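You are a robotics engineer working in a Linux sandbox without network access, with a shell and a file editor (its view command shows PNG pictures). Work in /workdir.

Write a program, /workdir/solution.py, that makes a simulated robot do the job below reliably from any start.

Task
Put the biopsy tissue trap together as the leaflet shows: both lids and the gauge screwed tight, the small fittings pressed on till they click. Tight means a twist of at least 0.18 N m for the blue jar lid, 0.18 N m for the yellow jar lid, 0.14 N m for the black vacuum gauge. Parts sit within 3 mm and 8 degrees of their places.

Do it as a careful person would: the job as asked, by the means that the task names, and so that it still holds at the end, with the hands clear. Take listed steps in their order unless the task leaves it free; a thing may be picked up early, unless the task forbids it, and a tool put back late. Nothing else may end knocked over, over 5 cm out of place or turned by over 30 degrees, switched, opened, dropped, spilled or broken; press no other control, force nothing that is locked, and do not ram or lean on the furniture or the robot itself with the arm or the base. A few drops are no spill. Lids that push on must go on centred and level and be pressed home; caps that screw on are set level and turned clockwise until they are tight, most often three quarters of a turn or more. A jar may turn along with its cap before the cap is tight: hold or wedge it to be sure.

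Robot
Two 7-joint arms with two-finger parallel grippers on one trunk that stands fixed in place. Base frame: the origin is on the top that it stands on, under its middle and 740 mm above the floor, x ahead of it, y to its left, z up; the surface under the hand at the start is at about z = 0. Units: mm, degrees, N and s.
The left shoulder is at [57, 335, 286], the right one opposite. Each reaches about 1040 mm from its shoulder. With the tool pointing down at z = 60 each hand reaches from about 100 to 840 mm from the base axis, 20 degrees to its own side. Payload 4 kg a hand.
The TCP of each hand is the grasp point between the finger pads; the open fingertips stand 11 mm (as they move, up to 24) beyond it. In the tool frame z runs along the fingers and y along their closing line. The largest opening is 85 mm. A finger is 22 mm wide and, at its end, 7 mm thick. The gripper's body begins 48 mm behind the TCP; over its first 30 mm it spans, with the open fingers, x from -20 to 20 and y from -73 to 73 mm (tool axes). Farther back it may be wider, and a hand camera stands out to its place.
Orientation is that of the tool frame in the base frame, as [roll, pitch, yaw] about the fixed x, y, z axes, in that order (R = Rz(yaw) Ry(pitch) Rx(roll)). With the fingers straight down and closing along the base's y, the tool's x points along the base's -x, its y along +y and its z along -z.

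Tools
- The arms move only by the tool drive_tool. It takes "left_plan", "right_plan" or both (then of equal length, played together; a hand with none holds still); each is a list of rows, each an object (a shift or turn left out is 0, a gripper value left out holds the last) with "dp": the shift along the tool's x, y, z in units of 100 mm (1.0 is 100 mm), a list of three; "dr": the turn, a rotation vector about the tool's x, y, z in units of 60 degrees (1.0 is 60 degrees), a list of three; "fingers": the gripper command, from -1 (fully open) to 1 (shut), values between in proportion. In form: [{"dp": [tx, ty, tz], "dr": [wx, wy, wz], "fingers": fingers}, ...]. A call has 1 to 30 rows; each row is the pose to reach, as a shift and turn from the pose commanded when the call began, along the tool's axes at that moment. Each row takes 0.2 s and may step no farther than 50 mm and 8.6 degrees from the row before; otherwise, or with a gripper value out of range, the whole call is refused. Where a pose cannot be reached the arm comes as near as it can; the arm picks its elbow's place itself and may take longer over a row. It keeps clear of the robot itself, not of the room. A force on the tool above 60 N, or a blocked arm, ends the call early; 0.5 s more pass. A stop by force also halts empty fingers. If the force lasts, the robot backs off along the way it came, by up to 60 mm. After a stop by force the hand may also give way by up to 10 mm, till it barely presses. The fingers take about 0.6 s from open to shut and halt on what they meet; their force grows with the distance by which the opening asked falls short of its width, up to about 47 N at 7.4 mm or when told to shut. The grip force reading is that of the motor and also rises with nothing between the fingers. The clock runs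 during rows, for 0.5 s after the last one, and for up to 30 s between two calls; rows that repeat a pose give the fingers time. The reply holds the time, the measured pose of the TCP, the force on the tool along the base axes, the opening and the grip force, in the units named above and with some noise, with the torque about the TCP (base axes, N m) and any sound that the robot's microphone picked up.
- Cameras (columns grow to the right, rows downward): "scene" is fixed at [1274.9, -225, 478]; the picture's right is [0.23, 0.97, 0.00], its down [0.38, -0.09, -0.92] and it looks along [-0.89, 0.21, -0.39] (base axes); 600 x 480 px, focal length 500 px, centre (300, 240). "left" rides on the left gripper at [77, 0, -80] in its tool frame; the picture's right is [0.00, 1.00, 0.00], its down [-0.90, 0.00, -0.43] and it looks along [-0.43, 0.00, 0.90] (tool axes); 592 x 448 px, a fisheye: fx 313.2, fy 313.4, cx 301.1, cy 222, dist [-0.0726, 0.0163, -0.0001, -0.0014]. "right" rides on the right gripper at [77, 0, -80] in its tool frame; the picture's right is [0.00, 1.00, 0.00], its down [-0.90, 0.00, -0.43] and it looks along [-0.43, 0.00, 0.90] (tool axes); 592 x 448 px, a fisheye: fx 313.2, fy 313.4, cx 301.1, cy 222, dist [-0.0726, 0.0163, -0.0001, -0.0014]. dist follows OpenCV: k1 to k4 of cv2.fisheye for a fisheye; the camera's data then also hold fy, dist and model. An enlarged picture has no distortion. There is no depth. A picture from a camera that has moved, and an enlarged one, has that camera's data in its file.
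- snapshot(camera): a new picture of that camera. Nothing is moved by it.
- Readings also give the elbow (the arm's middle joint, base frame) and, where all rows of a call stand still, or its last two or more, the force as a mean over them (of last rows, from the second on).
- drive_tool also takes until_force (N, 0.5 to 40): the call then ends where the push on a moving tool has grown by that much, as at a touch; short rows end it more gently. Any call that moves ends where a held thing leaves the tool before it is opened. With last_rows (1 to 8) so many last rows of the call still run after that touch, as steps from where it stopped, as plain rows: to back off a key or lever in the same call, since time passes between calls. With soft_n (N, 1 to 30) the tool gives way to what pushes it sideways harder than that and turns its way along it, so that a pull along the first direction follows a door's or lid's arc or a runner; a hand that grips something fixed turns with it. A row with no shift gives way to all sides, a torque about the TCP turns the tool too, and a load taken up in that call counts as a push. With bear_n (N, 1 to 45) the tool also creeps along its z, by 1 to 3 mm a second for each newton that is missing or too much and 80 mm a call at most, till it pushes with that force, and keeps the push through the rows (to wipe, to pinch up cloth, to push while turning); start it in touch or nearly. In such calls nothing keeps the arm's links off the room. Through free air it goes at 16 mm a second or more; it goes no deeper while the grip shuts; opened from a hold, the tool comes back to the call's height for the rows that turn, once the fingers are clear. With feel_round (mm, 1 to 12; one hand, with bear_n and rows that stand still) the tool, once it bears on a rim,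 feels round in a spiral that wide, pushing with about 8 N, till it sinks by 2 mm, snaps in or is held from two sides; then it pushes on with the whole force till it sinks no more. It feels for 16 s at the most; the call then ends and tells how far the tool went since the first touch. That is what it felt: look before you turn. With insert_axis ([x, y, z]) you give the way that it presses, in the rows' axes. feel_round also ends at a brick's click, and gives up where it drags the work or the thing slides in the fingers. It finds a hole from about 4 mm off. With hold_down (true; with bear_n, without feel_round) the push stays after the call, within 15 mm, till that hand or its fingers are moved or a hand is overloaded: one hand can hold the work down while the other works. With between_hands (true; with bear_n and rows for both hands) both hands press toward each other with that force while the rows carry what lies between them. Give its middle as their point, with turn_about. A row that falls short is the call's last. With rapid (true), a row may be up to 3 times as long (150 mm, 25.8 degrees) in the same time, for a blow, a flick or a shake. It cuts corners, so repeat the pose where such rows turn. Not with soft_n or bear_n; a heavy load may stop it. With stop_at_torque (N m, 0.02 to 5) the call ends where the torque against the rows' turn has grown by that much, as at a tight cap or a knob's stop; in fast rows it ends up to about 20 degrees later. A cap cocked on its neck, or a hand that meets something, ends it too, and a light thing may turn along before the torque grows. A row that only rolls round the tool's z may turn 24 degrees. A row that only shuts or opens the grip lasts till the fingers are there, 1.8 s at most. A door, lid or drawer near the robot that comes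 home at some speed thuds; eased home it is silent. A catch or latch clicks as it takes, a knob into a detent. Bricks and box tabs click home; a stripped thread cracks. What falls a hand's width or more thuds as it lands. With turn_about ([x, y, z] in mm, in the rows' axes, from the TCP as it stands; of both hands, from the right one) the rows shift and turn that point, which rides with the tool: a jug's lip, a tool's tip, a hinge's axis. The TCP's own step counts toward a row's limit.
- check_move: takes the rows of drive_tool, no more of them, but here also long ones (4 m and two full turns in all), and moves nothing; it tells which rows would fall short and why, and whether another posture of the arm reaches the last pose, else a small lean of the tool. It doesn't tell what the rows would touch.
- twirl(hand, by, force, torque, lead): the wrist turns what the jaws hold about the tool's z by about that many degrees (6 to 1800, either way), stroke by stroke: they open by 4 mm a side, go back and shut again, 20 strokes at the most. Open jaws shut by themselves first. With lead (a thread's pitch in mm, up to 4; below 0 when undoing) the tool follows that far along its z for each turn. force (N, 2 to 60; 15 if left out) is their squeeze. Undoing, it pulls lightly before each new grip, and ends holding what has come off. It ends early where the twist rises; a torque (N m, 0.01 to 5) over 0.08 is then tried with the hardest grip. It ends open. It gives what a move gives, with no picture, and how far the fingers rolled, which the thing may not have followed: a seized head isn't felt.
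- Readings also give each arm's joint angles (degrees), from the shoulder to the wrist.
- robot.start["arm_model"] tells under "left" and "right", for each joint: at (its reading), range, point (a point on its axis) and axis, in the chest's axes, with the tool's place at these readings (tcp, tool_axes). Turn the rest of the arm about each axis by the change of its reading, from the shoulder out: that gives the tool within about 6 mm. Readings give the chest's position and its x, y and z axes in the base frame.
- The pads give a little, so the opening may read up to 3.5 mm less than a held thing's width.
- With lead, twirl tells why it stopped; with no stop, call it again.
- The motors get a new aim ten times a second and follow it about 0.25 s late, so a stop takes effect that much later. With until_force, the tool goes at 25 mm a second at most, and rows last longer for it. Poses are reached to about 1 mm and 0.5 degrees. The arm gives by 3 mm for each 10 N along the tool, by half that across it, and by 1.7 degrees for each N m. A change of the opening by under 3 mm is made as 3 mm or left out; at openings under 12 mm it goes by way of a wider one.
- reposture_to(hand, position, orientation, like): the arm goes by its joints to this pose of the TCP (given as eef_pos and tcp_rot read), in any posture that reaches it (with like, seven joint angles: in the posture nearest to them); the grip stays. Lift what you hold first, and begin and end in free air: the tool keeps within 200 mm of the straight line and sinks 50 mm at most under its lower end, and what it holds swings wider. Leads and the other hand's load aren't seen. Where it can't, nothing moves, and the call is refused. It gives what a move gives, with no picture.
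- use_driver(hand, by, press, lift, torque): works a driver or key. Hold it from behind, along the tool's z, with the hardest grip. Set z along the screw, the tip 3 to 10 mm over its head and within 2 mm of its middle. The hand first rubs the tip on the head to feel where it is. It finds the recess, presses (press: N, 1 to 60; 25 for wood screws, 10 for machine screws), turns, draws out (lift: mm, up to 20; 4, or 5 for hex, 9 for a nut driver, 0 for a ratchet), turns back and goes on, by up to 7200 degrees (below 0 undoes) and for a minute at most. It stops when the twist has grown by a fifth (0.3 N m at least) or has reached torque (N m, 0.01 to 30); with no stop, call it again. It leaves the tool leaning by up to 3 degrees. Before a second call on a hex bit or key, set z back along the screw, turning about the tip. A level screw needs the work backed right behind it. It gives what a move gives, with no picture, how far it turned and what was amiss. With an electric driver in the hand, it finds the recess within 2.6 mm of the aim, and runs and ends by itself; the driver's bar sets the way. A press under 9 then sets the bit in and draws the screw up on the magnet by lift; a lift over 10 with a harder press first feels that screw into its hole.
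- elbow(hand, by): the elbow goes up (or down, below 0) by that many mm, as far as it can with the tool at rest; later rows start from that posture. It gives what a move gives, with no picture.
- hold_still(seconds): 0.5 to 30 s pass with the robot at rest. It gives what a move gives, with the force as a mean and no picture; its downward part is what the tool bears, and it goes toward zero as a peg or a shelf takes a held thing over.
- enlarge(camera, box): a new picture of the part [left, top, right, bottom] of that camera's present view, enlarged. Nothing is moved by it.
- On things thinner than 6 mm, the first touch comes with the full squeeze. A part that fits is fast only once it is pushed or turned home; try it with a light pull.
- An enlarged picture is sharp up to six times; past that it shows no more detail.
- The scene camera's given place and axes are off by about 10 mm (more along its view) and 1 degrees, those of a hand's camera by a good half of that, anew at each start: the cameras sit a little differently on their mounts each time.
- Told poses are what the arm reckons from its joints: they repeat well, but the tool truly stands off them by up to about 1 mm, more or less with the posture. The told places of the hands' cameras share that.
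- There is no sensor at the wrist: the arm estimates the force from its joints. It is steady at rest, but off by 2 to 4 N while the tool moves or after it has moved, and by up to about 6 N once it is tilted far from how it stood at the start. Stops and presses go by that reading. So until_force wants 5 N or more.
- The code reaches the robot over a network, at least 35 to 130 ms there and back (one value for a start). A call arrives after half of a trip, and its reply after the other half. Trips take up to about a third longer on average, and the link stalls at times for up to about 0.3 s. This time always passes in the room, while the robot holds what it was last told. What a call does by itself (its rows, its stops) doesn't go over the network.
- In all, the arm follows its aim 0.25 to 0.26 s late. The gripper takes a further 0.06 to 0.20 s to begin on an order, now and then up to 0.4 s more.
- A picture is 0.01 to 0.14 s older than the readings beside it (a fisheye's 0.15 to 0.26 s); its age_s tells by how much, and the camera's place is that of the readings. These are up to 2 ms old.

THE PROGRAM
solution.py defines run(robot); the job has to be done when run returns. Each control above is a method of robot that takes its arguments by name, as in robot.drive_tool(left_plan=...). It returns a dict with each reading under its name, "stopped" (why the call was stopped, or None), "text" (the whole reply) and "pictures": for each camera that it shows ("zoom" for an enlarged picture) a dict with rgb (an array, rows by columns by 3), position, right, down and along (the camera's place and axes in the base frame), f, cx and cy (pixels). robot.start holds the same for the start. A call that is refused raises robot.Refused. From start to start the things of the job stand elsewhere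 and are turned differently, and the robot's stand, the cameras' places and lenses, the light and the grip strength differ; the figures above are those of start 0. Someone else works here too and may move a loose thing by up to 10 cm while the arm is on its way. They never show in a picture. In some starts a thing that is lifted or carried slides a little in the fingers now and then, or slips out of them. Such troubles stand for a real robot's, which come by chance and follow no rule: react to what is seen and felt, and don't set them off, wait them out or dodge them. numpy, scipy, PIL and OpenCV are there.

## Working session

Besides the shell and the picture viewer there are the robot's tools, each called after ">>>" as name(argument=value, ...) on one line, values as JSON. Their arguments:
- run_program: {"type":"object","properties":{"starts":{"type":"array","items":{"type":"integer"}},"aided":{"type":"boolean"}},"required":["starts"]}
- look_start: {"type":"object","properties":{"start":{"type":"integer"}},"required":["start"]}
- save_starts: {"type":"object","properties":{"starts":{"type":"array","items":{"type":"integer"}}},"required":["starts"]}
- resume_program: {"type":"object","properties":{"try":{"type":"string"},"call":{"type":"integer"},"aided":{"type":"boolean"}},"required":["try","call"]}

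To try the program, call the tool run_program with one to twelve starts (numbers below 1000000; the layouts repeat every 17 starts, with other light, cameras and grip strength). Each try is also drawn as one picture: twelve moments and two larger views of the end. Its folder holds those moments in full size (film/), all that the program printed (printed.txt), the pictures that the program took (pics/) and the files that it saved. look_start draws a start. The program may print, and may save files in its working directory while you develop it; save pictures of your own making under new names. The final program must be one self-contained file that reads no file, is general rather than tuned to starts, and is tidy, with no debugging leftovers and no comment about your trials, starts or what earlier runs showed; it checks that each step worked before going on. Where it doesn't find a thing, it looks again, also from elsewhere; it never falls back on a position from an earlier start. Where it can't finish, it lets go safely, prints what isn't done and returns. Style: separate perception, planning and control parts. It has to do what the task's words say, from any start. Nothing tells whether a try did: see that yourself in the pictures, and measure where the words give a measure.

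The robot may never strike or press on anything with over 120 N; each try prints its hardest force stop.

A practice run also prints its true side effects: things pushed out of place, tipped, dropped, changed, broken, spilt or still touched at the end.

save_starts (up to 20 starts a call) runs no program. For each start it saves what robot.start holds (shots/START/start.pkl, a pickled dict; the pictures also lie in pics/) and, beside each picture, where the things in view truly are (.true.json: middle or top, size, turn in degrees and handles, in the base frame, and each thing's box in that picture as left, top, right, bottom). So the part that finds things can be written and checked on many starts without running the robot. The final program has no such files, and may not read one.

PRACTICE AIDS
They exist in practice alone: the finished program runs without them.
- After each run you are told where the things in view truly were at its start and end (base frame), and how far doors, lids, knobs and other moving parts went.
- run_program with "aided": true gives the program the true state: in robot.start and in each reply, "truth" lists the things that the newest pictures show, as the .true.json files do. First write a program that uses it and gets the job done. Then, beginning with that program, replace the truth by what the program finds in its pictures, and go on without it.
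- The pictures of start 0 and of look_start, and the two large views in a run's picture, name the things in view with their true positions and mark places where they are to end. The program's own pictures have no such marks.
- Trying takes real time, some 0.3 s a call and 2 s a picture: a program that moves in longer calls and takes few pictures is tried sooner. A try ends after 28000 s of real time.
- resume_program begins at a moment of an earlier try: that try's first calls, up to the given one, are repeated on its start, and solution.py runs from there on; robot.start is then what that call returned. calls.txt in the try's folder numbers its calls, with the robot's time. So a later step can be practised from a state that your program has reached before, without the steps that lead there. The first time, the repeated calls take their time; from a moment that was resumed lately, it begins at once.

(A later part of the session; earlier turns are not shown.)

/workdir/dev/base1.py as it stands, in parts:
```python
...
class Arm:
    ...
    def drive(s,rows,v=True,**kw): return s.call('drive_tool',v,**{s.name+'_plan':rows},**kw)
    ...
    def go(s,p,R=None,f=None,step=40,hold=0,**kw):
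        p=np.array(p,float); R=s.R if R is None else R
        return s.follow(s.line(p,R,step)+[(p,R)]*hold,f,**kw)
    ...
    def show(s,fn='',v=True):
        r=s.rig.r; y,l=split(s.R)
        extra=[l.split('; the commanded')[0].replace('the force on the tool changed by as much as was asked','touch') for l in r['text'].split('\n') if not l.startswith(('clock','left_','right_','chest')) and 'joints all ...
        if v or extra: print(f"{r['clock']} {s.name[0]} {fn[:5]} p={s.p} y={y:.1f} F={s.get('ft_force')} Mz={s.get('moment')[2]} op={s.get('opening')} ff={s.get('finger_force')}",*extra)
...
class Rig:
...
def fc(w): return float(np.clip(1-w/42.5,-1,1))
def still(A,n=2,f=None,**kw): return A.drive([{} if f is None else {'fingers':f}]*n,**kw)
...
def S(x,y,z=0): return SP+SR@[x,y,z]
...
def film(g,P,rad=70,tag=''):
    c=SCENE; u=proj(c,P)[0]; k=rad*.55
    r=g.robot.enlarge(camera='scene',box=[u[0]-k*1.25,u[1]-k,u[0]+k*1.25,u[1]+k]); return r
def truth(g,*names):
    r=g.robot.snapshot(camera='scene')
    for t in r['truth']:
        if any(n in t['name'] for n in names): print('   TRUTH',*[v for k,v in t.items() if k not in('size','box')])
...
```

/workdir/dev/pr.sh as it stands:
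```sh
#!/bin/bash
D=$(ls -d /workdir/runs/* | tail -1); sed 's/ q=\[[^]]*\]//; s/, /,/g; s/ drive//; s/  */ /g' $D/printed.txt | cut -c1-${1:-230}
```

>>> resume_program(try="runs/008_start0", call=97, aided=true)

```text
start 0: the program ran to its end; ended at 178 s after 17 calls; force stops 0; side effects: tt lid a is still touched; picture: runs/010_start0/film.png
truly, at the start (base frame, mm): trap stand middle [411.0, 15.0, 16.0], turned 124.0 degrees; collecting jar middle [578.0, -256.0, 39.0], turned 135.0 degrees; overflow jar middle [508.0, -185.0, 32.0], turned 135.0 degrees; green tissue basket middle [641.0, -194.0, 42.0], turned 135.0 degrees; white float cage middle [610.0, -71.0, 35.0], turned 42.0 degrees; orange float middle [231.0, 81.0, 18.0], turned 135.0 degrees; grey link pipe middle [275.0, 244.0, 24.0], turned -164.0 degrees; blue jar lid middle [706.0, -129.0, 20.0], turned 135.0 degrees; yellow jar lid middle [540.0, 121.0, 16.0], turned -150.0 degrees; purple check valve middle [220.0, 293.0, 13.0], turned -176.0 degrees; white air filter middle [171.0, 131.0, 22.0], turned 45.0 degrees; silver hose barb middle [318.0, 191.0, 20.0], turned 135.0 degrees; black vacuum gauge middle [269.0, 141.0, 17.0], turned 135.0 degrees; red regulator knob middle [221.0, 170.0, 13.0], turned 42.0 degrees; brass silencer middle [135.0, 78.0, 9.0], turned 25.0 degrees; trap leaflet middle [257.0, -212.0, 133.0], turned 139.0 degrees
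truly, at the end (base frame, mm): trap stand middle [411.0, 15.0, 16.0], turned 124.0 degrees; collecting jar middle [410.0, -36.0, 41.0], turned 115.0 degrees; overflow jar middle [362.0, 33.0, 34.0], turned 108.0 degrees; green tissue basket middle [410.0, -37.0, 47.0], turned 123.0 degrees; white float cage middle [362.0, 33.0, 41.0], turned 30.0 degrees; grey link pipe middle [275.0, 244.0, 24.0], turned -164.0 degrees; blue jar lid middle [410.0, -36.0, 87.0], turned -10.0 degrees; yellow jar lid middle [540.0, 121.0, 16.0], turned -150.0 degrees; purple check valve middle [220.0, 293.0, 13.0], turned -176.0 degrees; white air filter middle [171.0, 131.0, 22.0], turned 45.0 degrees; silver hose barb middle [318.0, 191.0, 20.0], turned 135.0 degrees; black vacuum gauge middle [269.0, 141.0, 17.0], turned 135.0 degrees; red regulator knob middle [221.0, 170.0, 13.0], turned 42.0 degrees; brass silencer middle [135.0, 78.0, 9.0], turned 25.0 degrees; trap leaflet middle [257.0, -212.0, 133.0], turned 139.0 degrees; trap jar tray middle [608.0, -155.0, 6.0], turned 135.0 degrees
161.9 r drive p=[409.5 -37.7 101.1] y=110.1 F=[0.1, 1.6, 1.5] Mz=0.39 op=56.4 ff=46.9 stopped in row 8 (right hand): touch
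163.7 r drive p=[410.4 -36.9 100.6] y=110.1 F=[-5.6, -2.8, 34.4] Mz=0.42 op=56.4 ff=46.7
165.6 r drive p=[410.7 -36.6 100.2] y=80.5 F=[-6.9, -3.0, 34.2] Mz=0.37 op=56.4 ff=47.1
   TRUTH collecting jar [410.0, -36.0, 41.0] 116.0 1 [6.0, 76.0]
   TRUTH blue jar lid [410.0, -36.0, 89.0] 171.0 1 [73.0, 105.0]
167.6 r drive p=[410.4 -36.5  99.7] y=50.5 F=[-5.2, -3.4, 33.1] Mz=0.31 op=56.4 ff=47.1
   TRUTH collecting jar [410.0, -36.0, 41.0] 116.0 0 [6.0, 76.0]
   TRUTH blue jar lid [410.0, -36.0, 89.0] 141.0 1 [73.0, 104.0]
169.5 r drive p=[411.1 -36.1  99.1] y=20.5 F=[-5.8, -2.3, 35.9] Mz=0.21 op=56.4 ff=46.8
   TRUTH collecting jar [410.0, -36.0, 41.0] 115.0 1 [6.0, 76.0]
   TRUTH blue jar lid [410.0, -36.0, 88.0] 111.0 1 [72.0, 104.0]
171.5 r drive p=[411.2 -36.2  98.6] y=-9.8 F=[-7.7, -1.9, 35.6] Mz=0.35 op=56.4 ff=46.5
   TRUTH collecting jar [410.0, -37.0, 41.0] 115.0 1 [6.0, 76.0]
   TRUTH blue jar lid [411.0, -36.0, 88.0] 80.0 1 [72.0, 104.0]
173.4 r drive p=[410.5 -36.5  98.1] y=-39.7 F=[-6.0, -2.7, 35.1] Mz=0.12 op=56.4 ff=46.8
   TRUTH collecting jar [410.0, -37.0, 41.0] 115.0 0 [6.0, 76.0]
   TRUTH blue jar lid [410.0, -36.0, 88.0] 50.0 0 [72.0, 103.0]
175.4 r drive p=[410.6 -36.5  97.7] y=-69.7 F=[-7.3, -2.7, 35.4] Mz=0.24 op=56.4 ff=47.0
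   TRUTH collecting jar [410.0, -37.0, 41.0] 115.0 0 [6.0, 76.0]
   TRUTH blue jar lid [410.0, -36.0, 87.0] 20.0 0 [72.0, 103.0]
177.4 r drive p=[410.8 -36.4  97.4] y=-99.5 F=[-7.5, -1.9, 35.6] Mz=0.28 op=56.4 ff=47.2
   TRUTH collecting jar [410.0, -36.0, 41.0] 115.0 0 [6.0, 76.0]
   TRUTH blue jar lid [410.0, -36.0, 87.0] -9.0 0 [71.0, 103.0]
```

```bash
cd /workdir/dev; cat > e5.py <<'EOF'
def run(robot):
    g=Rig(robot); L,A=g.L,g.Rt
    tg=S(-42,30)
    A.show()
    p=A.p; A.drive([{'dp':[0,0,-.01],'fingers':fc(72)}]*2)
    A.drive([{'dr':[0,0,-(i+1)*20/60]} for i in range(14)])
    A.go(np.r_[tg[:2],p[2]],hold=1,v=True); still(A,2,1); truth(g,'blue','collecting')
    still(A,6,bear_n=40)
    for k in range(14):
        A.drive([{'dr':[0,0,(i+1)*4/60]} for i in range(5)],bear_n=40); truth(g,'blue','collecting')
    film(g,tg+[0,0,60],70)
EOF
cat base1.py e5.py > ../solution.py; tail -3 ../runs/010_start0/calls.txt
```

```text
112 177.4 s drive_tool
113 177.5 s snapshot
114 177.6 s enlarge
```

>>> resume_program(try="runs/010_start0", call=112, aided=true)

```text
start 0: the program ran to its end; ended at 213 s after 35 calls; force stops 0; side effects: tt lid a is still touched; picture: runs/011_start0/film.png
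truly, at the start (base frame, mm): trap stand middle [411.0, 15.0, 16.0], turned 124.0 degrees; collecting jar middle [578.0, -256.0, 39.0], turned 135.0 degrees; overflow jar middle [508.0, -185.0, 32.0], turned 135.0 degrees; green tissue basket middle [641.0, -194.0, 42.0], turned 135.0 degrees; white float cage middle [610.0, -71.0, 35.0], turned 42.0 degrees; orange float middle [231.0, 81.0, 18.0], turned 135.0 degrees; grey link pipe middle [275.0, 244.0, 24.0], turned -164.0 degrees; blue jar lid middle [706.0, -129.0, 20.0], turned 135.0 degrees; yellow jar lid middle [540.0, 121.0, 16.0], turned -150.0 degrees; purple check valve middle [220.0, 293.0, 13.0], turned -176.0 degrees; white air filter middle [171.0, 131.0, 22.0], turned 45.0 degrees; silver hose barb middle [318.0, 191.0, 20.0], turned 135.0 degrees; black vacuum gauge middle [269.0, 141.0, 17.0], turned 135.0 degrees; red regulator knob middle [221.0, 170.0, 13.0], turned 42.0 degrees; brass silencer middle [135.0, 78.0, 9.0], turned 25.0 degrees; trap leaflet middle [257.0, -212.0, 133.0], turned 139.0 degrees
truly, at the end (base frame, mm): trap stand middle [411.0, 15.0, 16.0], turned 124.0 degrees; collecting jar middle [410.0, -36.0, 41.0], turned 113.0 degrees; overflow jar middle [362.0, 33.0, 34.0], turned 108.0 degrees; green tissue basket middle [411.0, -37.0, 47.0], turned 122.0 degrees; white float cage middle [362.0, 33.0, 41.0], turned 30.0 degrees; grey link pipe middle [275.0, 244.0, 24.0], turned -164.0 degrees; blue jar lid middle [410.0, -36.0, 84.0], turned 66.0 degrees; yellow jar lid middle [540.0, 121.0, 16.0], turned -150.0 degrees; purple check valve middle [220.0, 293.0, 13.0], turned -176.0 degrees; white air filter middle [171.0, 131.0, 22.0], turned 45.0 degrees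; silver hose barb middle [318.0, 191.0, 20.0], turned 135.0 degrees; black vacuum gauge middle [269.0, 141.0, 17.0], turned 135.0 degrees; red regulator knob middle [221.0, 170.0, 13.0], turned 42.0 degrees; brass silencer middle [135.0, 78.0, 9.0], turned 25.0 degrees; trap leaflet middle [257.0, -212.0, 133.0], turned 139.0 degrees; trap jar tray middle [608.0, -155.0, 6.0], turned 135.0 degrees
36.0, 41.0] 114.0 0 [6.0, 76.0]
   TRUTH blue jar lid [410.0, -36.0, 86.0] -73.0 0 [70.0, 102.0]
194.7 r drive p=[410.3 -36.   88.1] y=100.7 F=[-6.5, -4.4, 40.2] Mz=0.5 op=55.2 ff=44.4
   TRUTH collecting jar [410.0, -36.0, 41.0] 114.0 0 [6.0, 76.0]
   TRUTH blue jar lid [410.0, -36.0, 86.0] -93.0 0 [70.0, 102.0]
196.4 r drive p=[410.6 -35.7  86.1] y=80.5 F=[-5.9, -4.9, 37.8] Mz=0.43 op=55.2 ff=43.7
   TRUTH collecting jar [410.0, -36.0, 41.0] 114.0 1 [5.0, 76.0]
   TRUTH blue jar lid [410.0, -36.0, 86.0] -113.0 1 [70.0, 102.0]
198.2 r drive p=[410.7 -35.4  84.5] y=60.4 F=[-6.0, -4.3, 37.9] Mz=0.15 op=55.2 ff=43.2
   TRUTH collecting jar [410.0, -36.0, 41.0] 114.0 1 [6.0, 76.0]
   TRUTH blue jar lid [410.0, -36.0, 86.0] -134.0 1 [70.0, 101.0]
199.9 r drive p=[411.1 -35.4  82.7] y=40.4 F=[-4.6, -4.2, 38.1] Mz=0.54 op=55.2 ff=44.0
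   TRUTH collecting jar [410.0, -36.0, 41.0] 114.0 0 [6.0, 76.0]
   TRUTH blue jar lid [410.0, -36.0, 85.0] -154.0 0 [69.0, 101.0]
201.7 r drive p=[411.6 -35.5  81.1] y=20.2 F=[-4.9, -4.7, 38.5] Mz=0.43 op=55.2 ff=43.5
   TRUTH collecting jar [410.0, -36.0, 41.0] 114.0 1 [6.0, 76.0]
   TRUTH blue jar lid [410.0, -36.0, 85.0] -174.0 1 [69.0, 101.0]
203.5 r drive p=[411.8 -36.   79.1] y=0.1 F=[-6.0, -4.3, 38.9] Mz=0.35 op=55.2 ff=43.0
   TRUTH collecting jar [410.0, -36.0, 41.0] 114.0 0 [6.0, 76.0]
   TRUTH blue jar lid [410.0, -36.0, 85.0] 166.0 0 [69.0, 101.0]
205.2 r drive p=[411.8 -36.7  77.1] y=-19.4 F=[-4.1, -4.8, 38.4] Mz=0.33 op=55.2 ff=42.9
   TRUTH collecting jar [410.0, -36.0, 41.0] 114.0 0 [6.0, 76.0]
   TRUTH blue jar lid [410.0, -36.0, 85.0] 147.0 0 [69.0, 100.0]
207.0 r drive p=[411.7 -37.   75.2] y=-39.7 F=[-4.6, -5.6, 37.2] Mz=0.18 op=55.2 ff=43.1
   TRUTH collecting jar [410.0, -36.0, 41.0] 113.0 0 [6.0, 76.0]
   TRUTH blue jar lid [410.0, -36.0, 84.0] 126.0 0 [69.0, 100.0]
208.7 r drive p=[411.2 -37.1  74.1] y=-59.5 F=[-7.0, -7.5, 39.6] Mz=0.35 op=55.2 ff=43.2
   TRUTH collecting jar [410.0, -36.0, 41.0] 113.0 0 [6.0, 76.0]
   TRUTH blue jar lid [410.0, -36.0, 84.0] 107.0 0 [68.0, 100.0]
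210.5 r drive p=[410.7 -37.1  72.2] y=-79.6 F=[-6.1, -6.4, 38.0] Mz=0.45 op=55.2 ff=43.3
   TRUTH collecting jar [410.0, -36.0, 41.0] 113.0 1 [5.0, 76.0]
   TRUTH blue jar lid [410.0, -36.0, 84.0] 86.0 1 [68.0, 100.0]
212.2 r drive p=[410.6 -36.5  69.6] y=-99.3 F=[-7.0, -5.9, 37.5] Mz=0.2 op=54.7 ff=43.7
   TRUTH collecting jar [410.0, -36.0, 41.0] 113.0 1 [5.0, 76.0]
   TRUTH blue jar lid [410.0, -36.0, 84.0] 66.0 1 [68.0, 100.0]
```

```bash
cd /workdir; dev/pr.sh | sed 's/TRUTH collecting jar/J/; s/TRUTH blue jar lid/L/' | tr '\n' ' ' | sed 's/ \([0-9.]* r \)/\n\1/g' | head -12
```

```text
177.4 r p=[410.9 -36.5 97.3] y=-99.5 F=[-7.5,-1.9,35.6] Mz=0.28 op=56.4 ff=46.4
178.4 r p=[409.5 -38.2 81. ] y=-99.6 F=[0.1,1.0,0.4] Mz=0.04 op=72.5 ff=0.0
182.9 r p=[409.7 -38. 81.3] y=-179.5 F=[-0.5,1.9,-0.2] Mz=0.45 op=72.5 ff=0.0
183.9 r p=[409.9 -37.4 97.3] y=-179.7 F=[0.3,0.2,-2.5] Mz=0.17 op=72.5 ff=0.1
185.8 r p=[409.9 -37.4 97.2] y=-179.7 F=[0.3,0.0,-2.4] Mz=0.18 op=55.7 ff=46.5  J [410.0,-37.0,41.0] 115.0 0 [6.0,76.0]  L [410.0,-37.0,87.0] -9.0 0 [72.0,103.0]
187.8 r p=[410.4 -36.2 93.7] y=-179.6 F=[-2.5,-4.8,39.2] Mz=0.32 op=55.2 ff=45.3
189.4 r p=[410.3 -36.1 92. ] y=160.6 F=[-2.9,-4.9,39.6] Mz=0.25 op=55.2 ff=44.7  J [410.0,-36.0,41.0] 115.0 0 [6.0,76.0]  L [410.0,-36.0,87.0] -33.0 0 [71.0,102.0]
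191.2 r p=[410.6 -36. 90.8] y=140.5 F=[-4.4,-5.8,39.6] Mz=0.22 op=55.2 ff=44.5  J [410.0,-36.0,41.0] 115.0 0 [6.0,76.0]  L [410.0,-36.0,86.0] -53.0 0 [71.0,102.0]
192.9 r p=[410.3 -36.4 89.7] y=120.4 F=[-4.3,-5.5,37.4] Mz=0.25 op=55.2 ff=44.1  J [410.0,-36.0,41.0] 114.0 0 [6.0,76.0]  L [410.0,-36.0,86.0] -73.0 0 [70.0,102.0]
194.7 r p=[410.3 -36. 88.1] y=100.7 F=[-6.5,-4.4,40.2] Mz=0.5 op=55.2 ff=44.4  J [410.0,-36.0,41.0] 114.0 0 [6.0,76.0]  L [410.0,-36.0,86.0] -93.0 0 [70.0,102.0]
196.4 r p=[410.6 -35.7 86.1] y=80.5 F=[-5.9,-4.9,37.8] Mz=0.43 op=55.2 ff=43.7  J [410.0,-36.0,41.0] 114.0 1 [5.0,76.0]  L [410.0,-36.0,86.0] -113.0 1 [70.0,102.0]
198.2 r p=[410.7 -35.4 84.5] y=60.4 F=[-6.0,-4.3,37.9] Mz=0.15 op=55.2 ff=43.2  J [410.0,-36.0,41.0] 114.0 1 [6.0,76.0]  L [410.0,-36.0,86.0] -134.0 1 [70.0,101.0]
```

```bash
cd /workdir/dev; cat >> base1.py <<'EOF'
def yaws(g,*names):
    r=g.robot.snapshot(camera='scene'); print('     ',[(t['yaw'],t['centre'][2],t['foot_top_z']) for t in r['truth'] if any(n in t['name'] for n in names)])
EOF
cat > e5.py <<'EOF'
def run(robot):
    g=Rig(robot); L,A=g.L,g.Rt
    tg=S(-42,30)
    for stroke in range(2):
        still(A,4,bear_n=2)
        p=A.p; still(A,2,fc(72))
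        A.drive([{'dr':[0,0,-(i+1)*20/60]} for i in range(14)],v=False)
        A.go(np.r_[tg[:2],p[2]-2],hold=1); still(A,2,1)
        still(A,5,bear_n=30)
        if stroke==0:
            A.drive([{'dr':[0,0,(i+1)*10/60]} for i in range(28)],bear_n=30,stop_at_torque=.3); yaws(g,'blue','collecting')
        else:
          for k in range(10):
            A.drive([{'dr':[0,0,(i+1)*4/60]} for i in range(7)],bear_n=30); yaws(g,'blue','collecting')
    film(g,tg+[0,0,60],70)
EOF
cat base1.py e5.py > ../solution.py
```

```text
(no output)
```

>>> resume_program(try="runs/010_start0", call=112)

```text
start 0: the program crashed; ended at 198 s after 8 calls; force stops 0; side effects: tt lid a is still touched; picture: runs/012_start0/film.png
truly, at the start (base frame, mm): trap stand middle [411.0, 15.0, 16.0], turned 124.0 degrees; collecting jar middle [578.0, -256.0, 39.0], turned 135.0 degrees; overflow jar middle [508.0, -185.0, 32.0], turned 135.0 degrees; green tissue basket middle [641.0, -194.0, 42.0], turned 135.0 degrees; white float cage middle [610.0, -71.0, 35.0], turned 42.0 degrees; orange float middle [231.0, 81.0, 18.0], turned 135.0 degrees; grey link pipe middle [275.0, 244.0, 24.0], turned -164.0 degrees; blue jar lid middle [706.0, -129.0, 20.0], turned 135.0 degrees; yellow jar lid middle [540.0, 121.0, 16.0], turned -150.0 degrees; purple check valve middle [220.0, 293.0, 13.0], turned -176.0 degrees; white air filter middle [171.0, 131.0, 22.0], turned 45.0 degrees; silver hose barb middle [318.0, 191.0, 20.0], turned 135.0 degrees; black vacuum gauge middle [269.0, 141.0, 17.0], turned 135.0 degrees; red regulator knob middle [221.0, 170.0, 13.0], turned 42.0 degrees; brass silencer middle [135.0, 78.0, 9.0], turned 25.0 degrees; trap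 leaflet middle [257.0, -212.0, 133.0], turned 139.0 degrees
truly, at the end (base frame, mm): trap stand middle [411.0, 15.0, 16.0], turned 124.0 degrees; collecting jar middle [410.0, -36.0, 41.0], turned 116.0 degrees; overflow jar middle [362.0, 33.0, 34.0], turned 108.0 degrees; green tissue basket middle [411.0, -36.0, 47.0], turned 122.0 degrees; white float cage middle [362.0, 33.0, 41.0], turned 30.0 degrees; grey link pipe middle [275.0, 244.0, 24.0], turned -164.0 degrees; blue jar lid middle [410.0, -36.0, 84.0], turned 68.0 degrees; yellow jar lid middle [540.0, 121.0, 16.0], turned -150.0 degrees; purple check valve middle [220.0, 293.0, 13.0], turned -176.0 degrees; white air filter middle [171.0, 131.0, 22.0], turned 45.0 degrees; silver hose barb middle [318.0, 191.0, 20.0], turned 135.0 degrees; black vacuum gauge middle [269.0, 141.0, 17.0], turned 135.0 degrees; red regulator knob middle [221.0, 170.0, 13.0], turned 42.0 degrees; brass silencer middle [135.0, 78.0, 9.0], turned 25.0 degrees; trap leaflet middle [257.0, -212.0, 133.0], turned 139.0 degrees; trap jar tray middle [608.0, -155.0, 6.0], turned 135.0 degrees
178.8 r drive p=[410.2 -37.6  97.8] y=-99.7 F=[0.2, 3.5, 0.4] Mz=0.14 op=56.4 ff=46.8
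180.0 r drive p=[409.7 -38.1  97. ] y=-99.6 F=[0.6, 0.4, 0.3] Mz=0.25 op=72.0 ff=0.0
187.6 r drive p=[409.5 -37.1  96. ] y=-179.9 F=[0.7, -0.3, 1.3] Mz=0.42 op=55.7 ff=46.9
189.2 r drive p=[409.9 -36.7  92.4] y=180.0 F=[-1.8, -4.0, 26.1] Mz=0.29 op=55.2 ff=44.9
198.2 r drive p=[410.7 -35.7  89.3] y=-99.6 F=[-4.0, -2.2, 31.7] Mz=0.15 op=55.2 ff=44.2
Traceback (most recent call last):
  File "solution.py", line 134, in run
    A.drive([{'dr':[0,0,(i+1)*10/60]} for i in range(28)],bear_n=30,stop_at_torque=.3); yaws(g,'blue','collecting')
                                                                                        ~~~~^^^^^^^^^^^^^^^^^^^^^^^
  File "solution.py", line 123, in yaws
    r=g.robot.snapshot(camera='scene'); print('     ',[(t['yaw'],t['centre'][2],t['foot_top_z']) for t in r['truth'] if any(n in t['name'] for n in names)])
                                                                                                          ~^^^^^^^^^
KeyError: 'truth'
```

```bash
cd /workdir/dev; cat > e5.py <<'EOF'
def run(robot):
    g=Rig(robot); L,A=g.L,g.Rt
    tg=S(-42,30)
    still(A,4,bear_n=2)
    still(A,2,fc(72))
    A.drive([{'dr':[0,0,-(i+1)*20/60]} for i in range(14)],v=False)
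    A.go(np.r_[tg[:2],95],hold=1); still(A,2,1)
    still(A,5,bear_n=30)
    for k in range(12):
        A.drive([{'dr':[0,0,(i+1)*4/60]} for i in range(6)],bear_n=30); yaws(g,'blue','collecting')
    film(g,tg+[0,0,60],70)
EOF
cat base1.py e5.py > ../solution.py; tail -2 ../runs/012_start0/calls.txt
```

```text
119 198.2 s drive_tool
120 198.3 s snapshot
```

>>> resume_program(try="runs/012_start0", call=119, aided=true)

```text
start 0: the program ran to its end; ended at 233 s after 31 calls; force stops 0; side effects: tt lid a is still touched; picture: runs/013_start0/film.png
truly, at the start (base frame, mm): trap stand middle [411.0, 15.0, 16.0], turned 124.0 degrees; collecting jar middle [578.0, -256.0, 39.0], turned 135.0 degrees; overflow jar middle [508.0, -185.0, 32.0], turned 135.0 degrees; green tissue basket middle [641.0, -194.0, 42.0], turned 135.0 degrees; white float cage middle [610.0, -71.0, 35.0], turned 42.0 degrees; orange float middle [231.0, 81.0, 18.0], turned 135.0 degrees; grey link pipe middle [275.0, 244.0, 24.0], turned -164.0 degrees; blue jar lid middle [706.0, -129.0, 20.0], turned 135.0 degrees; yellow jar lid middle [540.0, 121.0, 16.0], turned -150.0 degrees; purple check valve middle [220.0, 293.0, 13.0], turned -176.0 degrees; white air filter middle [171.0, 131.0, 22.0], turned 45.0 degrees; silver hose barb middle [318.0, 191.0, 20.0], turned 135.0 degrees; black vacuum gauge middle [269.0, 141.0, 17.0], turned 135.0 degrees; red regulator knob middle [221.0, 170.0, 13.0], turned 42.0 degrees; brass silencer middle [135.0, 78.0, 9.0], turned 25.0 degrees; trap leaflet middle [257.0, -212.0, 133.0], turned 139.0 degrees
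truly, at the end (base frame, mm): trap stand middle [411.0, 15.0, 16.0], turned 124.0 degrees; collecting jar middle [410.0, -36.0, 41.0], turned -123.0 degrees; overflow jar middle [362.0, 33.0, 34.0], turned 108.0 degrees; green tissue basket middle [409.0, -35.0, 47.0], turned -117.0 degrees; white float cage middle [362.0, 33.0, 41.0], turned 30.0 degrees; grey link pipe middle [275.0, 244.0, 24.0], turned -164.0 degrees; blue jar lid middle [410.0, -36.0, 83.0], turned 141.0 degrees; yellow jar lid middle [540.0, 121.0, 16.0], turned -150.0 degrees; purple check valve middle [220.0, 293.0, 13.0], turned -176.0 degrees; white air filter middle [171.0, 131.0, 22.0], turned 45.0 degrees; silver hose barb middle [318.0, 191.0, 20.0], turned 135.0 degrees; black vacuum gauge middle [269.0, 141.0, 17.0], turned 135.0 degrees; red regulator knob middle [221.0, 170.0, 13.0], turned 42.0 degrees; brass silencer middle [135.0, 78.0, 9.0], turned 25.0 degrees; trap leaflet middle [257.0, -212.0, 133.0], turned 139.0 degrees; trap jar tray middle [608.0, -155.0, 6.0], turned 135.0 degrees
199.6 r drive p=[409.3 -36.8  89.4] y=-99.8 F=[2.7, 2.8, 0.9] Mz=0.32 op=55.2 ff=43.8
201.0 r drive p=[408.8 -37.   88. ] y=-99.7 F=[1.4, 1.2, 0.5] Mz=0.27 op=72.0 ff=0.0
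208.1 r drive p=[409.7 -37.8  94.8] y=-179.9 F=[0.4, 2.2, -0.8] Mz=0.19 op=55.9 ff=46.2
209.7 r drive p=[410.3 -36.9  94.4] y=-179.9 F=[-3.3, -2.9, 30.3] Mz=0.27 op=55.9 ff=46.9
211.5 r drive p=[410.4 -36.6  94.1] y=156.6 F=[-1.1, -2.6, 30.4] Mz=0.21 op=55.9 ff=46.5
      [(115.0, 41.0, [6.0, 76.0]), (44.0, 84.0, [68.0, 99.0])]
213.5 r drive p=[410.2 -36.7  93.9] y=132.9 F=[-3.6, -3.4, 30.2] Mz=0.47 op=55.9 ff=47.0
      [(109.0, 41.0, [6.0, 76.0]), (21.0, 83.0, [68.0, 99.0])]
215.5 r drive p=[410.3 -36.1  93.5] y=109.2 F=[-3.0, -3.8, 30.5] Mz=0.58 op=55.9 ff=46.7
      [(91.0, 41.0, [6.0, 76.0]), (-3.0, 83.0, [68.0, 99.0])]
217.5 r drive p=[410.  -36.2  93.5] y=84.8 F=[-4.8, -3.5, 30.8] Mz=0.4 op=55.9 ff=46.2
      [(69.0, 41.0, [6.0, 76.0]), (-27.0, 83.0, [68.0, 99.0])]
219.4 r drive p=[409.9 -36.5  93.5] y=61.0 F=[-5.3, -2.9, 30.4] Mz=0.34 op=55.9 ff=46.3
      [(45.0, 41.0, [6.0, 76.0]), (-51.0, 83.0, [68.0, 99.0])]
221.4 r drive p=[409.9 -36.3  93.6] y=37.1 F=[-5.9, -2.6, 31.2] Mz=0.48 op=55.9 ff=46.6
      [(21.0, 41.0, [6.0, 76.0]), (-75.0, 83.0, [67.0, 99.0])]
223.3 r drive p=[410.2 -36.2  93.6] y=13.0 F=[-6.2, -3.4, 29.7] Mz=0.52 op=55.9 ff=46.4
      [(-3.0, 41.0, [6.0, 76.0]), (-99.0, 83.0, [67.0, 99.0])]
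225.3 r drive p=[410.4 -35.6  93.6] y=-11.0 F=[-5.4, -0.9, 29.3] Mz=0.68 op=55.9 ff=46.7
      [(-27.0, 41.0, [6.0, 76.0]), (-123.0, 83.0, [67.0, 99.0])]
227.3 r drive p=[410.4 -35.8  93.6] y=-35.2 F=[-6.1, -2.8, 29.2] Mz=0.47 op=55.9 ff=46.8
      [(-51.0, 41.0, [6.0, 76.0]), (-147.0, 83.0, [67.0, 99.0])]
229.2 r drive p=[410.3 -35.9  93.6] y=-59.0 F=[-6.0, -1.3, 28.7] Mz=0.42 op=55.9 ff=45.5
      [(-75.0, 41.0, [6.0, 76.0]), (-171.0, 83.0, [68.0, 99.0])]
231.2 r drive p=[410.5 -35.7  93.6] y=-83.3 F=[-6.3, -3.0, 31.3] Mz=0.51 op=55.9 ff=46.6
      [(-99.0, 41.0, [6.0, 76.0]), (165.0, 83.0, [68.0, 99.0])]
233.1 r drive p=[410.8 -35.6  93.6] y=-107.1 F=[-5.5, -1.0, 29.8] Mz=0.51 op=55.9 ff=46.7
      [(-123.0, 41.0, [6.0, 76.0]), (141.0, 83.0, [68.0, 99.0])]
```

```bash
cd /workdir && ls -la . dev runs shots | head -100 && cat dev/base1.py
```

```text
.:
total 36
drwxr-xr-x  7 agent agent 4096 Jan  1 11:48 .
drwxr-xr-x 22 root  root  4096 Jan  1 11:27 ..
drwxr-xr-x  2 agent agent 4096 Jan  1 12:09 dev
drwxr-xr-x  2 agent agent 4096 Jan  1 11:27 pics
drwxr-xr-x 14 agent agent 4096 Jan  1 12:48 runs
drwxr-xr-x 18 agent agent 4096 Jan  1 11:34 shots
-rw-r--r--  1 agent agent 7577 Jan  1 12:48 solution.py
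drwxr-xr-x  3 agent agent 4096 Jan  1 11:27 start0

dev:
total 80
drwxr-xr-x 2 agent agent 4096 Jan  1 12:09 .
drwxr-xr-x 7 agent agent 4096 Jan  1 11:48 ..
-rw-r--r-- 1 agent agent 3121 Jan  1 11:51 base0.py
-rw-r--r-- 1 agent agent 7175 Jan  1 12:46 base1.py
-rw-r--r-- 1 agent agent  510 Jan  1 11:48 e1.py
-rw-r--r-- 1 agent agent 1329 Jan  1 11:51 e2.py
-rw-r--r-- 1 agent agent 1976 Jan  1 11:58 e3.py
-rw-r--r-- 1 agent agent 1221 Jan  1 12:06 e4.py
-rw-r--r-- 1 agent agent  402 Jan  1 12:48 e5.py
-rw-r--r-- 1 agent agent 5768 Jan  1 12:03 geo.py
-rw-r--r-- 1 agent agent  773 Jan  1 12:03 m1.py
-rw-r--r-- 1 agent agent  880 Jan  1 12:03 m2.py
-rw-r--r-- 1 agent agent  671 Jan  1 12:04 m3.py
-rw-r--r-- 1 agent agent 4770 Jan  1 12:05 m4.py
-rw-r--r-- 1 agent agent 3861 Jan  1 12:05 m5.py
-rw-r--r-- 1 agent agent  596 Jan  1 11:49 mont.py
-rwxr-xr-x 1 agent agent  141 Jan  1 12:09 pr.sh

runs:
total 56
drwxr-xr-x 14 agent agent 4096 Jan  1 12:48 .
drwxr-xr-x  7 agent agent 4096 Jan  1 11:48 ..
drwxr-xr-x  4 agent agent 4096 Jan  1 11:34 002_start0
drwxr-xr-x  4 agent agent 4096 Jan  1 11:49 003_start0
drwxr-xr-x  4 agent agent 4096 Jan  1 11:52 004_start0
drwxr-xr-x  4 agent agent 4096 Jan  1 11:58 005_start0
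drwxr-xr-x  4 agent agent 4096 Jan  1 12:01 006_start0
drwxr-xr-x  4 agent agent 4096 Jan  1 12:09 007_start0
drwxr-xr-x  4 agent agent 4096 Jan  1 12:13 008_start0
drwxr-xr-x  4 agent agent 4096 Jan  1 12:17 009_start0
drwxr-xr-x  4 agent agent 4096 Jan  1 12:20 010_start0
drwxr-xr-x  4 agent agent 4096 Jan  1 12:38 011_start0
drwxr-xr-x  4 agent agent 4096 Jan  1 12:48 012_start0
drwxr-xr-x  4 agent agent 4096 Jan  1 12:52 013_start0

shots:
total 72
drwxr-xr-x 18 agent agent 4096 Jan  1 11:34 .
drwxr-xr-x  7 agent agent 4096 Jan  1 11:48 ..
drwxr-xr-x  3 agent agent 4096 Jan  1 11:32 0
drwxr-xr-x  3 agent agent 4096 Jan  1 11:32 1
drwxr-xr-x  3 agent agent 4096 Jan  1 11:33 10
drwxr-xr-x  3 agent agent 4096 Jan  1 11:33 12
drwxr-xr-x  3 agent agent 4096 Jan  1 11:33 13
drwxr-xr-x  3 agent agent 4096 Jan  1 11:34 14
drwxr-xr-x  3 agent agent 4096 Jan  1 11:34 15
drwxr-xr-x  3 agent agent 4096 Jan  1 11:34 16
drwxr-xr-x  3 agent agent 4096 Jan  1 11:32 2
drwxr-xr-x  3 agent agent 4096 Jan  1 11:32 3
drwxr-xr-x  3 agent agent 4096 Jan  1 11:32 4
drwxr-xr-x  3 agent agent 4096 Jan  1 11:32 5
drwxr-xr-x  3 agent agent 4096 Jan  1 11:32 6
drwxr-xr-x  3 agent agent 4096 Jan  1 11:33 7
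drwxr-xr-x  3 agent agent 4096 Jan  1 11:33 8
drwxr-xr-x  3 agent agent 4096 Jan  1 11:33 9
import numpy as np, time, pickle, json
from scipy.spatial.transform import Rotation as Rot
from PIL import Image
np.set_printoptions(precision=2, suppress=True, linewidth=200)
UP=np.array([0,0,1.])
def rpy(r): return Rot.from_euler('xyz', r, degrees=True).as_matrix()
def turn(v): return Rot.from_rotvec(np.asarray(v,float),degrees=True).as_matrix()
def rotvec(R): return Rot.from_matrix(R).as_rotvec(degrees=True)
def wrap(a): return (a+180)%360-180
def unit(v):
    v=np.array(v,float); return v/np.linalg.norm(v)
FLIP=np.diag([1.,-1,-1])
def down(yaw,lean=(0,0)): return turn([lean[0],lean[1],0])@turn([0,0,yaw])@FLIP
def split(R):
    z=-R[:,2]; ax=np.cross(UP,z); s=np.linalg.norm(ax)
    lean=ax/s*np.degrees(np.arctan2(s,z[2])) if s>1e-9 else np.zeros(3)
    M=turn(-lean)@R
    return np.degrees(np.arctan2(M[1,0],M[0,0])),lean[:2]
class Arm:
    def __init__(s,rig,name):
        s.rig=rig; s.name=name; s.side=1 if name=='left' else -1
        s.S=np.array([60,330*s.side,285.8])
    def get(s,k): return s.rig.r[s.name+'_'+k]
    @property
    def p(s): return np.array(s.get('eef_pos'),float)
    @property
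    def R(s): return rpy(s.get('tcp_rot'))
    @property
    def q(s): return np.array(s.get('joint angles'),float)
    def ik(s,p,R):
        L1,L2,L3=420.8,314.3,309.5
        d=p-L3*R[:,2]-s.S; az=np.arctan2(d[1],d[0]); c=(d@d-L1**2-L2**2)/(2*L1*L2)
        q4=np.arccos(np.clip(c,-1,1)); q2=np.arctan2(np.hypot(d[0],d[1]),d[2])-np.arctan2(L2*np.sin(q4),L1+L2*np.cos(q4))
        M=Rot.from_euler('ZY',[az,q2+q4]).as_matrix().T@R@np.diag([-1.,-1,1])
        a,b,c=Rot.from_matrix(M).as_euler('ZYZ')
        return np.degrees([-s.side*az,q2,0,q4,s.side*a,b,s.side*c])
    cmd=None
    def call(s,fn,v=True,**kw):
        r=getattr(s.rig.robot,fn)(**kw); s.rig.r=r; s.cmd=None; s.show(fn,v); return r
    def drive(s,rows,v=True,**kw): return s.call('drive_tool',v,**{s.name+'_plan':rows},**kw)
    def follow(s,poses,f=None,v=False,**kw):
        for k in range(0,len(poses),30):
            p0,R0=s.cmd or (s.p,s.R); rows=[]
            for p,R in poses[k:k+30]:
                row={'dp':[float(x) for x in R0.T@(p-p0)/100],'dr':[float(x) for x in rotvec(R0.T@R)/60]}
                if f is not None: row['fingers']=f
                rows.append(row)
            r=s.drive(rows,v,**kw)
            if r['stopped']: break
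            s.cmd=(p+.35*(s.p-p),turn(.35*rotvec(s.R@R.T))@R) if np.linalg.norm(s.p-p)<2.5 else None
            s.err=s.p-p
        return r
    def line(s,p,R,step=40,rate=7.5):
        p0,R0=s.p,s.R; y0,l0=split(R0); y1,l1=split(R)
        az=lambda x: np.degrees(np.arctan2(*(x-s.S)[1::-1]))
        y0=az(p0)+wrap(y0-az(p0)+s.side*s.q[6]*1)-s.side*s.q[6]; y1=az(p)+wrap(y1-az(p))
        n=int(max(1,np.ceil(np.linalg.norm(p-p0)/step),np.ceil((abs(y1-y0)+np.linalg.norm(l1-l0))/rate)))
        return [(p0+(p-p0)*t,down(y0+(y1-y0)*t,l0+(l1-l0)*t)) for t in np.arange(1,n+1)/n]
    def go(s,p,R=None,f=None,step=40,hold=0,**kw):
        p=np.array(p,float); R=s.R if R is None else R
        return s.follow(s.line(p,R,step)+[(p,R)]*hold,f,**kw)
    def fine(s,p,R=None,n=2):
        p=np.array(p,float); R=s.R if R is None else R
        for _ in range(n):
            if np.linalg.norm(s.p-p)<0.25 and np.linalg.norm(rotvec(s.R.T@R))<0.2: break
            s.follow([(p,R)]*2)
    def repost(s,p,R):
        p=np.array(p,float)
        return s.call('reposture_to',hand=s.name,position=[float(x) for x in p],orientation=[float(x) for x in Rot.from_matrix(R).as_euler('xyz',degrees=True)],like=[float(x) for x in s.ik(p,R)])
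    def show(s,fn='',v=True):
        r=s.rig.r; y,l=split(s.R)
        extra=[l.split('; the commanded')[0].replace('the force on the tool changed by as much as was asked','touch') for l in r['text'].split('\n') if not l.startswith(('clock','left_','right_','chest')) and 'joints allow' not in l]
        if v or extra: print(f"{r['clock']} {s.name[0]} {fn[:5]} p={s.p} y={y:.1f} F={s.get('ft_force')} Mz={s.get('moment')[2]} op={s.get('opening')} ff={s.get('finger_force')}",*extra)
    def cam(s):
        c=dict(FISH); p,R=s.p,s.R
        c['position']=p+R@[77,0,-80.]; c['right']=R[:,1]; c['down']=R@[-0.902,0,-0.431]; c['along']=R@[-0.431,0,0.902]
        return c
    def zoom(s,P,rad,tag=''):
        c=s.cam(); u=proj(c,P)[0]; k=rad*c['f']/np.linalg.norm(np.array(P)-c['position'])
        pic=s.rig.robot.enlarge(camera=s.name,box=[float(x) for x in np.clip([u[0]-k,u[1]-k,u[0]+k,u[1]+k],0,[592,448,592,448])])['pictures']['zoom']
        s.keep(pic,tag)
    def snap(s,tag=''):
        s.keep(s.rig.robot.snapshot(camera=s.name)['pictures'][s.name],tag)
    def keep(s,pic,tag):
        s.rig.log.append(dict(pic=pic,hand=s.name,tag=tag,p=s.p,R=s.R,q=s.q,opening=s.get('opening')))
    def view(s,P,yaw,dist,lean=(0,0),off=15):
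        R=down(yaw,lean); ray=np.array([-np.sin(np.radians(off)),0,np.cos(np.radians(off))])
        s.go(np.array(P)-R@(np.array([77,0,-80.])+dist*ray),R,hold=1)
class Rig:
    def __init__(s,robot):
        s.robot=robot; s.r=robot.start; s.L=Arm(s,'left'); s.Rt=Arm(s,'right'); s.log=[]
    def save(s,name='log.pkl'):
        pickle.dump(dict(log=s.log,truth=s.robot.start.get('truth')),open(name,'wb'))
def proj(cam,P):
    A=np.array([cam['right'],cam['down'],cam['along']])
    q=(np.atleast_2d(P)-np.array(cam['position']))@A.T
    if cam.get('model')=='fisheye':
        r=np.hypot(q[:,0],q[:,1])+1e-9; th=np.arctan2(r,q[:,2]); k=cam['dist']
        d=th*(1+k[0]*th**2+k[1]*th**4+k[2]*th**6+k[3]*th**8)
        return np.c_[cam['f']*d*q[:,0]/r+cam['cx'],cam['fy']*d*q[:,1]/r+cam['cy']]
    return np.c_[cam['f']*q[:,0]/q[:,2]+cam['cx'],cam['f']*q[:,1]/q[:,2]+cam['cy']]
def tip(w): return 24-(56.9-np.sqrt(57.15**2-(w/2-5.5)**2))
def fc(w): return float(np.clip(1-w/42.5,-1,1))
def still(A,n=2,f=None,**kw): return A.drive([{} if f is None else {'fingers':f}]*n,**kw)
def dz(A,d,n=1,**kw): return A.drive([{'dp':[0,0,d*(i+1)/n/100]} for i in range(n)],**kw)
SP=np.array([411.3,14.15,0]); SR=turn([0,0,124])
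def S(x,y,z=0): return SP+SR@[x,y,z]
def pick(A,xy,top,depth,w,yaw,lift=150,f=1):
    p=np.r_[xy,top-depth+tip(w)]; R=down(yaw)
    A.go(np.r_[xy,max(A.p[2],lift)],R,f=fc(min(85,w+24)),hold=1)
    A.go(p+[0,0,30],R,hold=1); A.go(p,R,step=15,hold=1); still(A,2,f)
    A.go(np.r_[xy,lift],R,step=30)
def film(g,P,rad=70,tag=''):
    c=SCENE; u=proj(c,P)[0]; k=rad*.55
    r=g.robot.enlarge(camera='scene',box=[u[0]-k*1.25,u[1]-k,u[0]+k*1.25,u[1]+k]); return r
def truth(g,*names):
    r=g.robot.snapshot(camera='scene')
    for t in r['truth']:
        if any(n in t['name'] for n in names): print('   TRUTH',*[v for k,v in t.items() if k not in('size','box')])
SCENE={"position": [1274.9, -225.0, 478.0], "right": [0.2316, 0.9728, 0.0], "down": [0.3824, -0.091, -0.9195], "along": [-0.8945, 0.2129, -0.3931], "f": 500.0, "cx": 300.0, "cy": 240.0}
FISH={"f": 313.2, "cx": 301.1, "cy": 222.0, "fy": 313.4, "dist": [-0.0726, 0.0163, -0.0001, -0.0014], "model": "fisheye"}
def yaws(g,*names):
    r=g.robot.snapshot(camera='scene'); print('     ',[(t['yaw'],t['centre'][2],t['foot_top_z']) for t in r['truth'] if any(n in t['name'] for n in names)])
```

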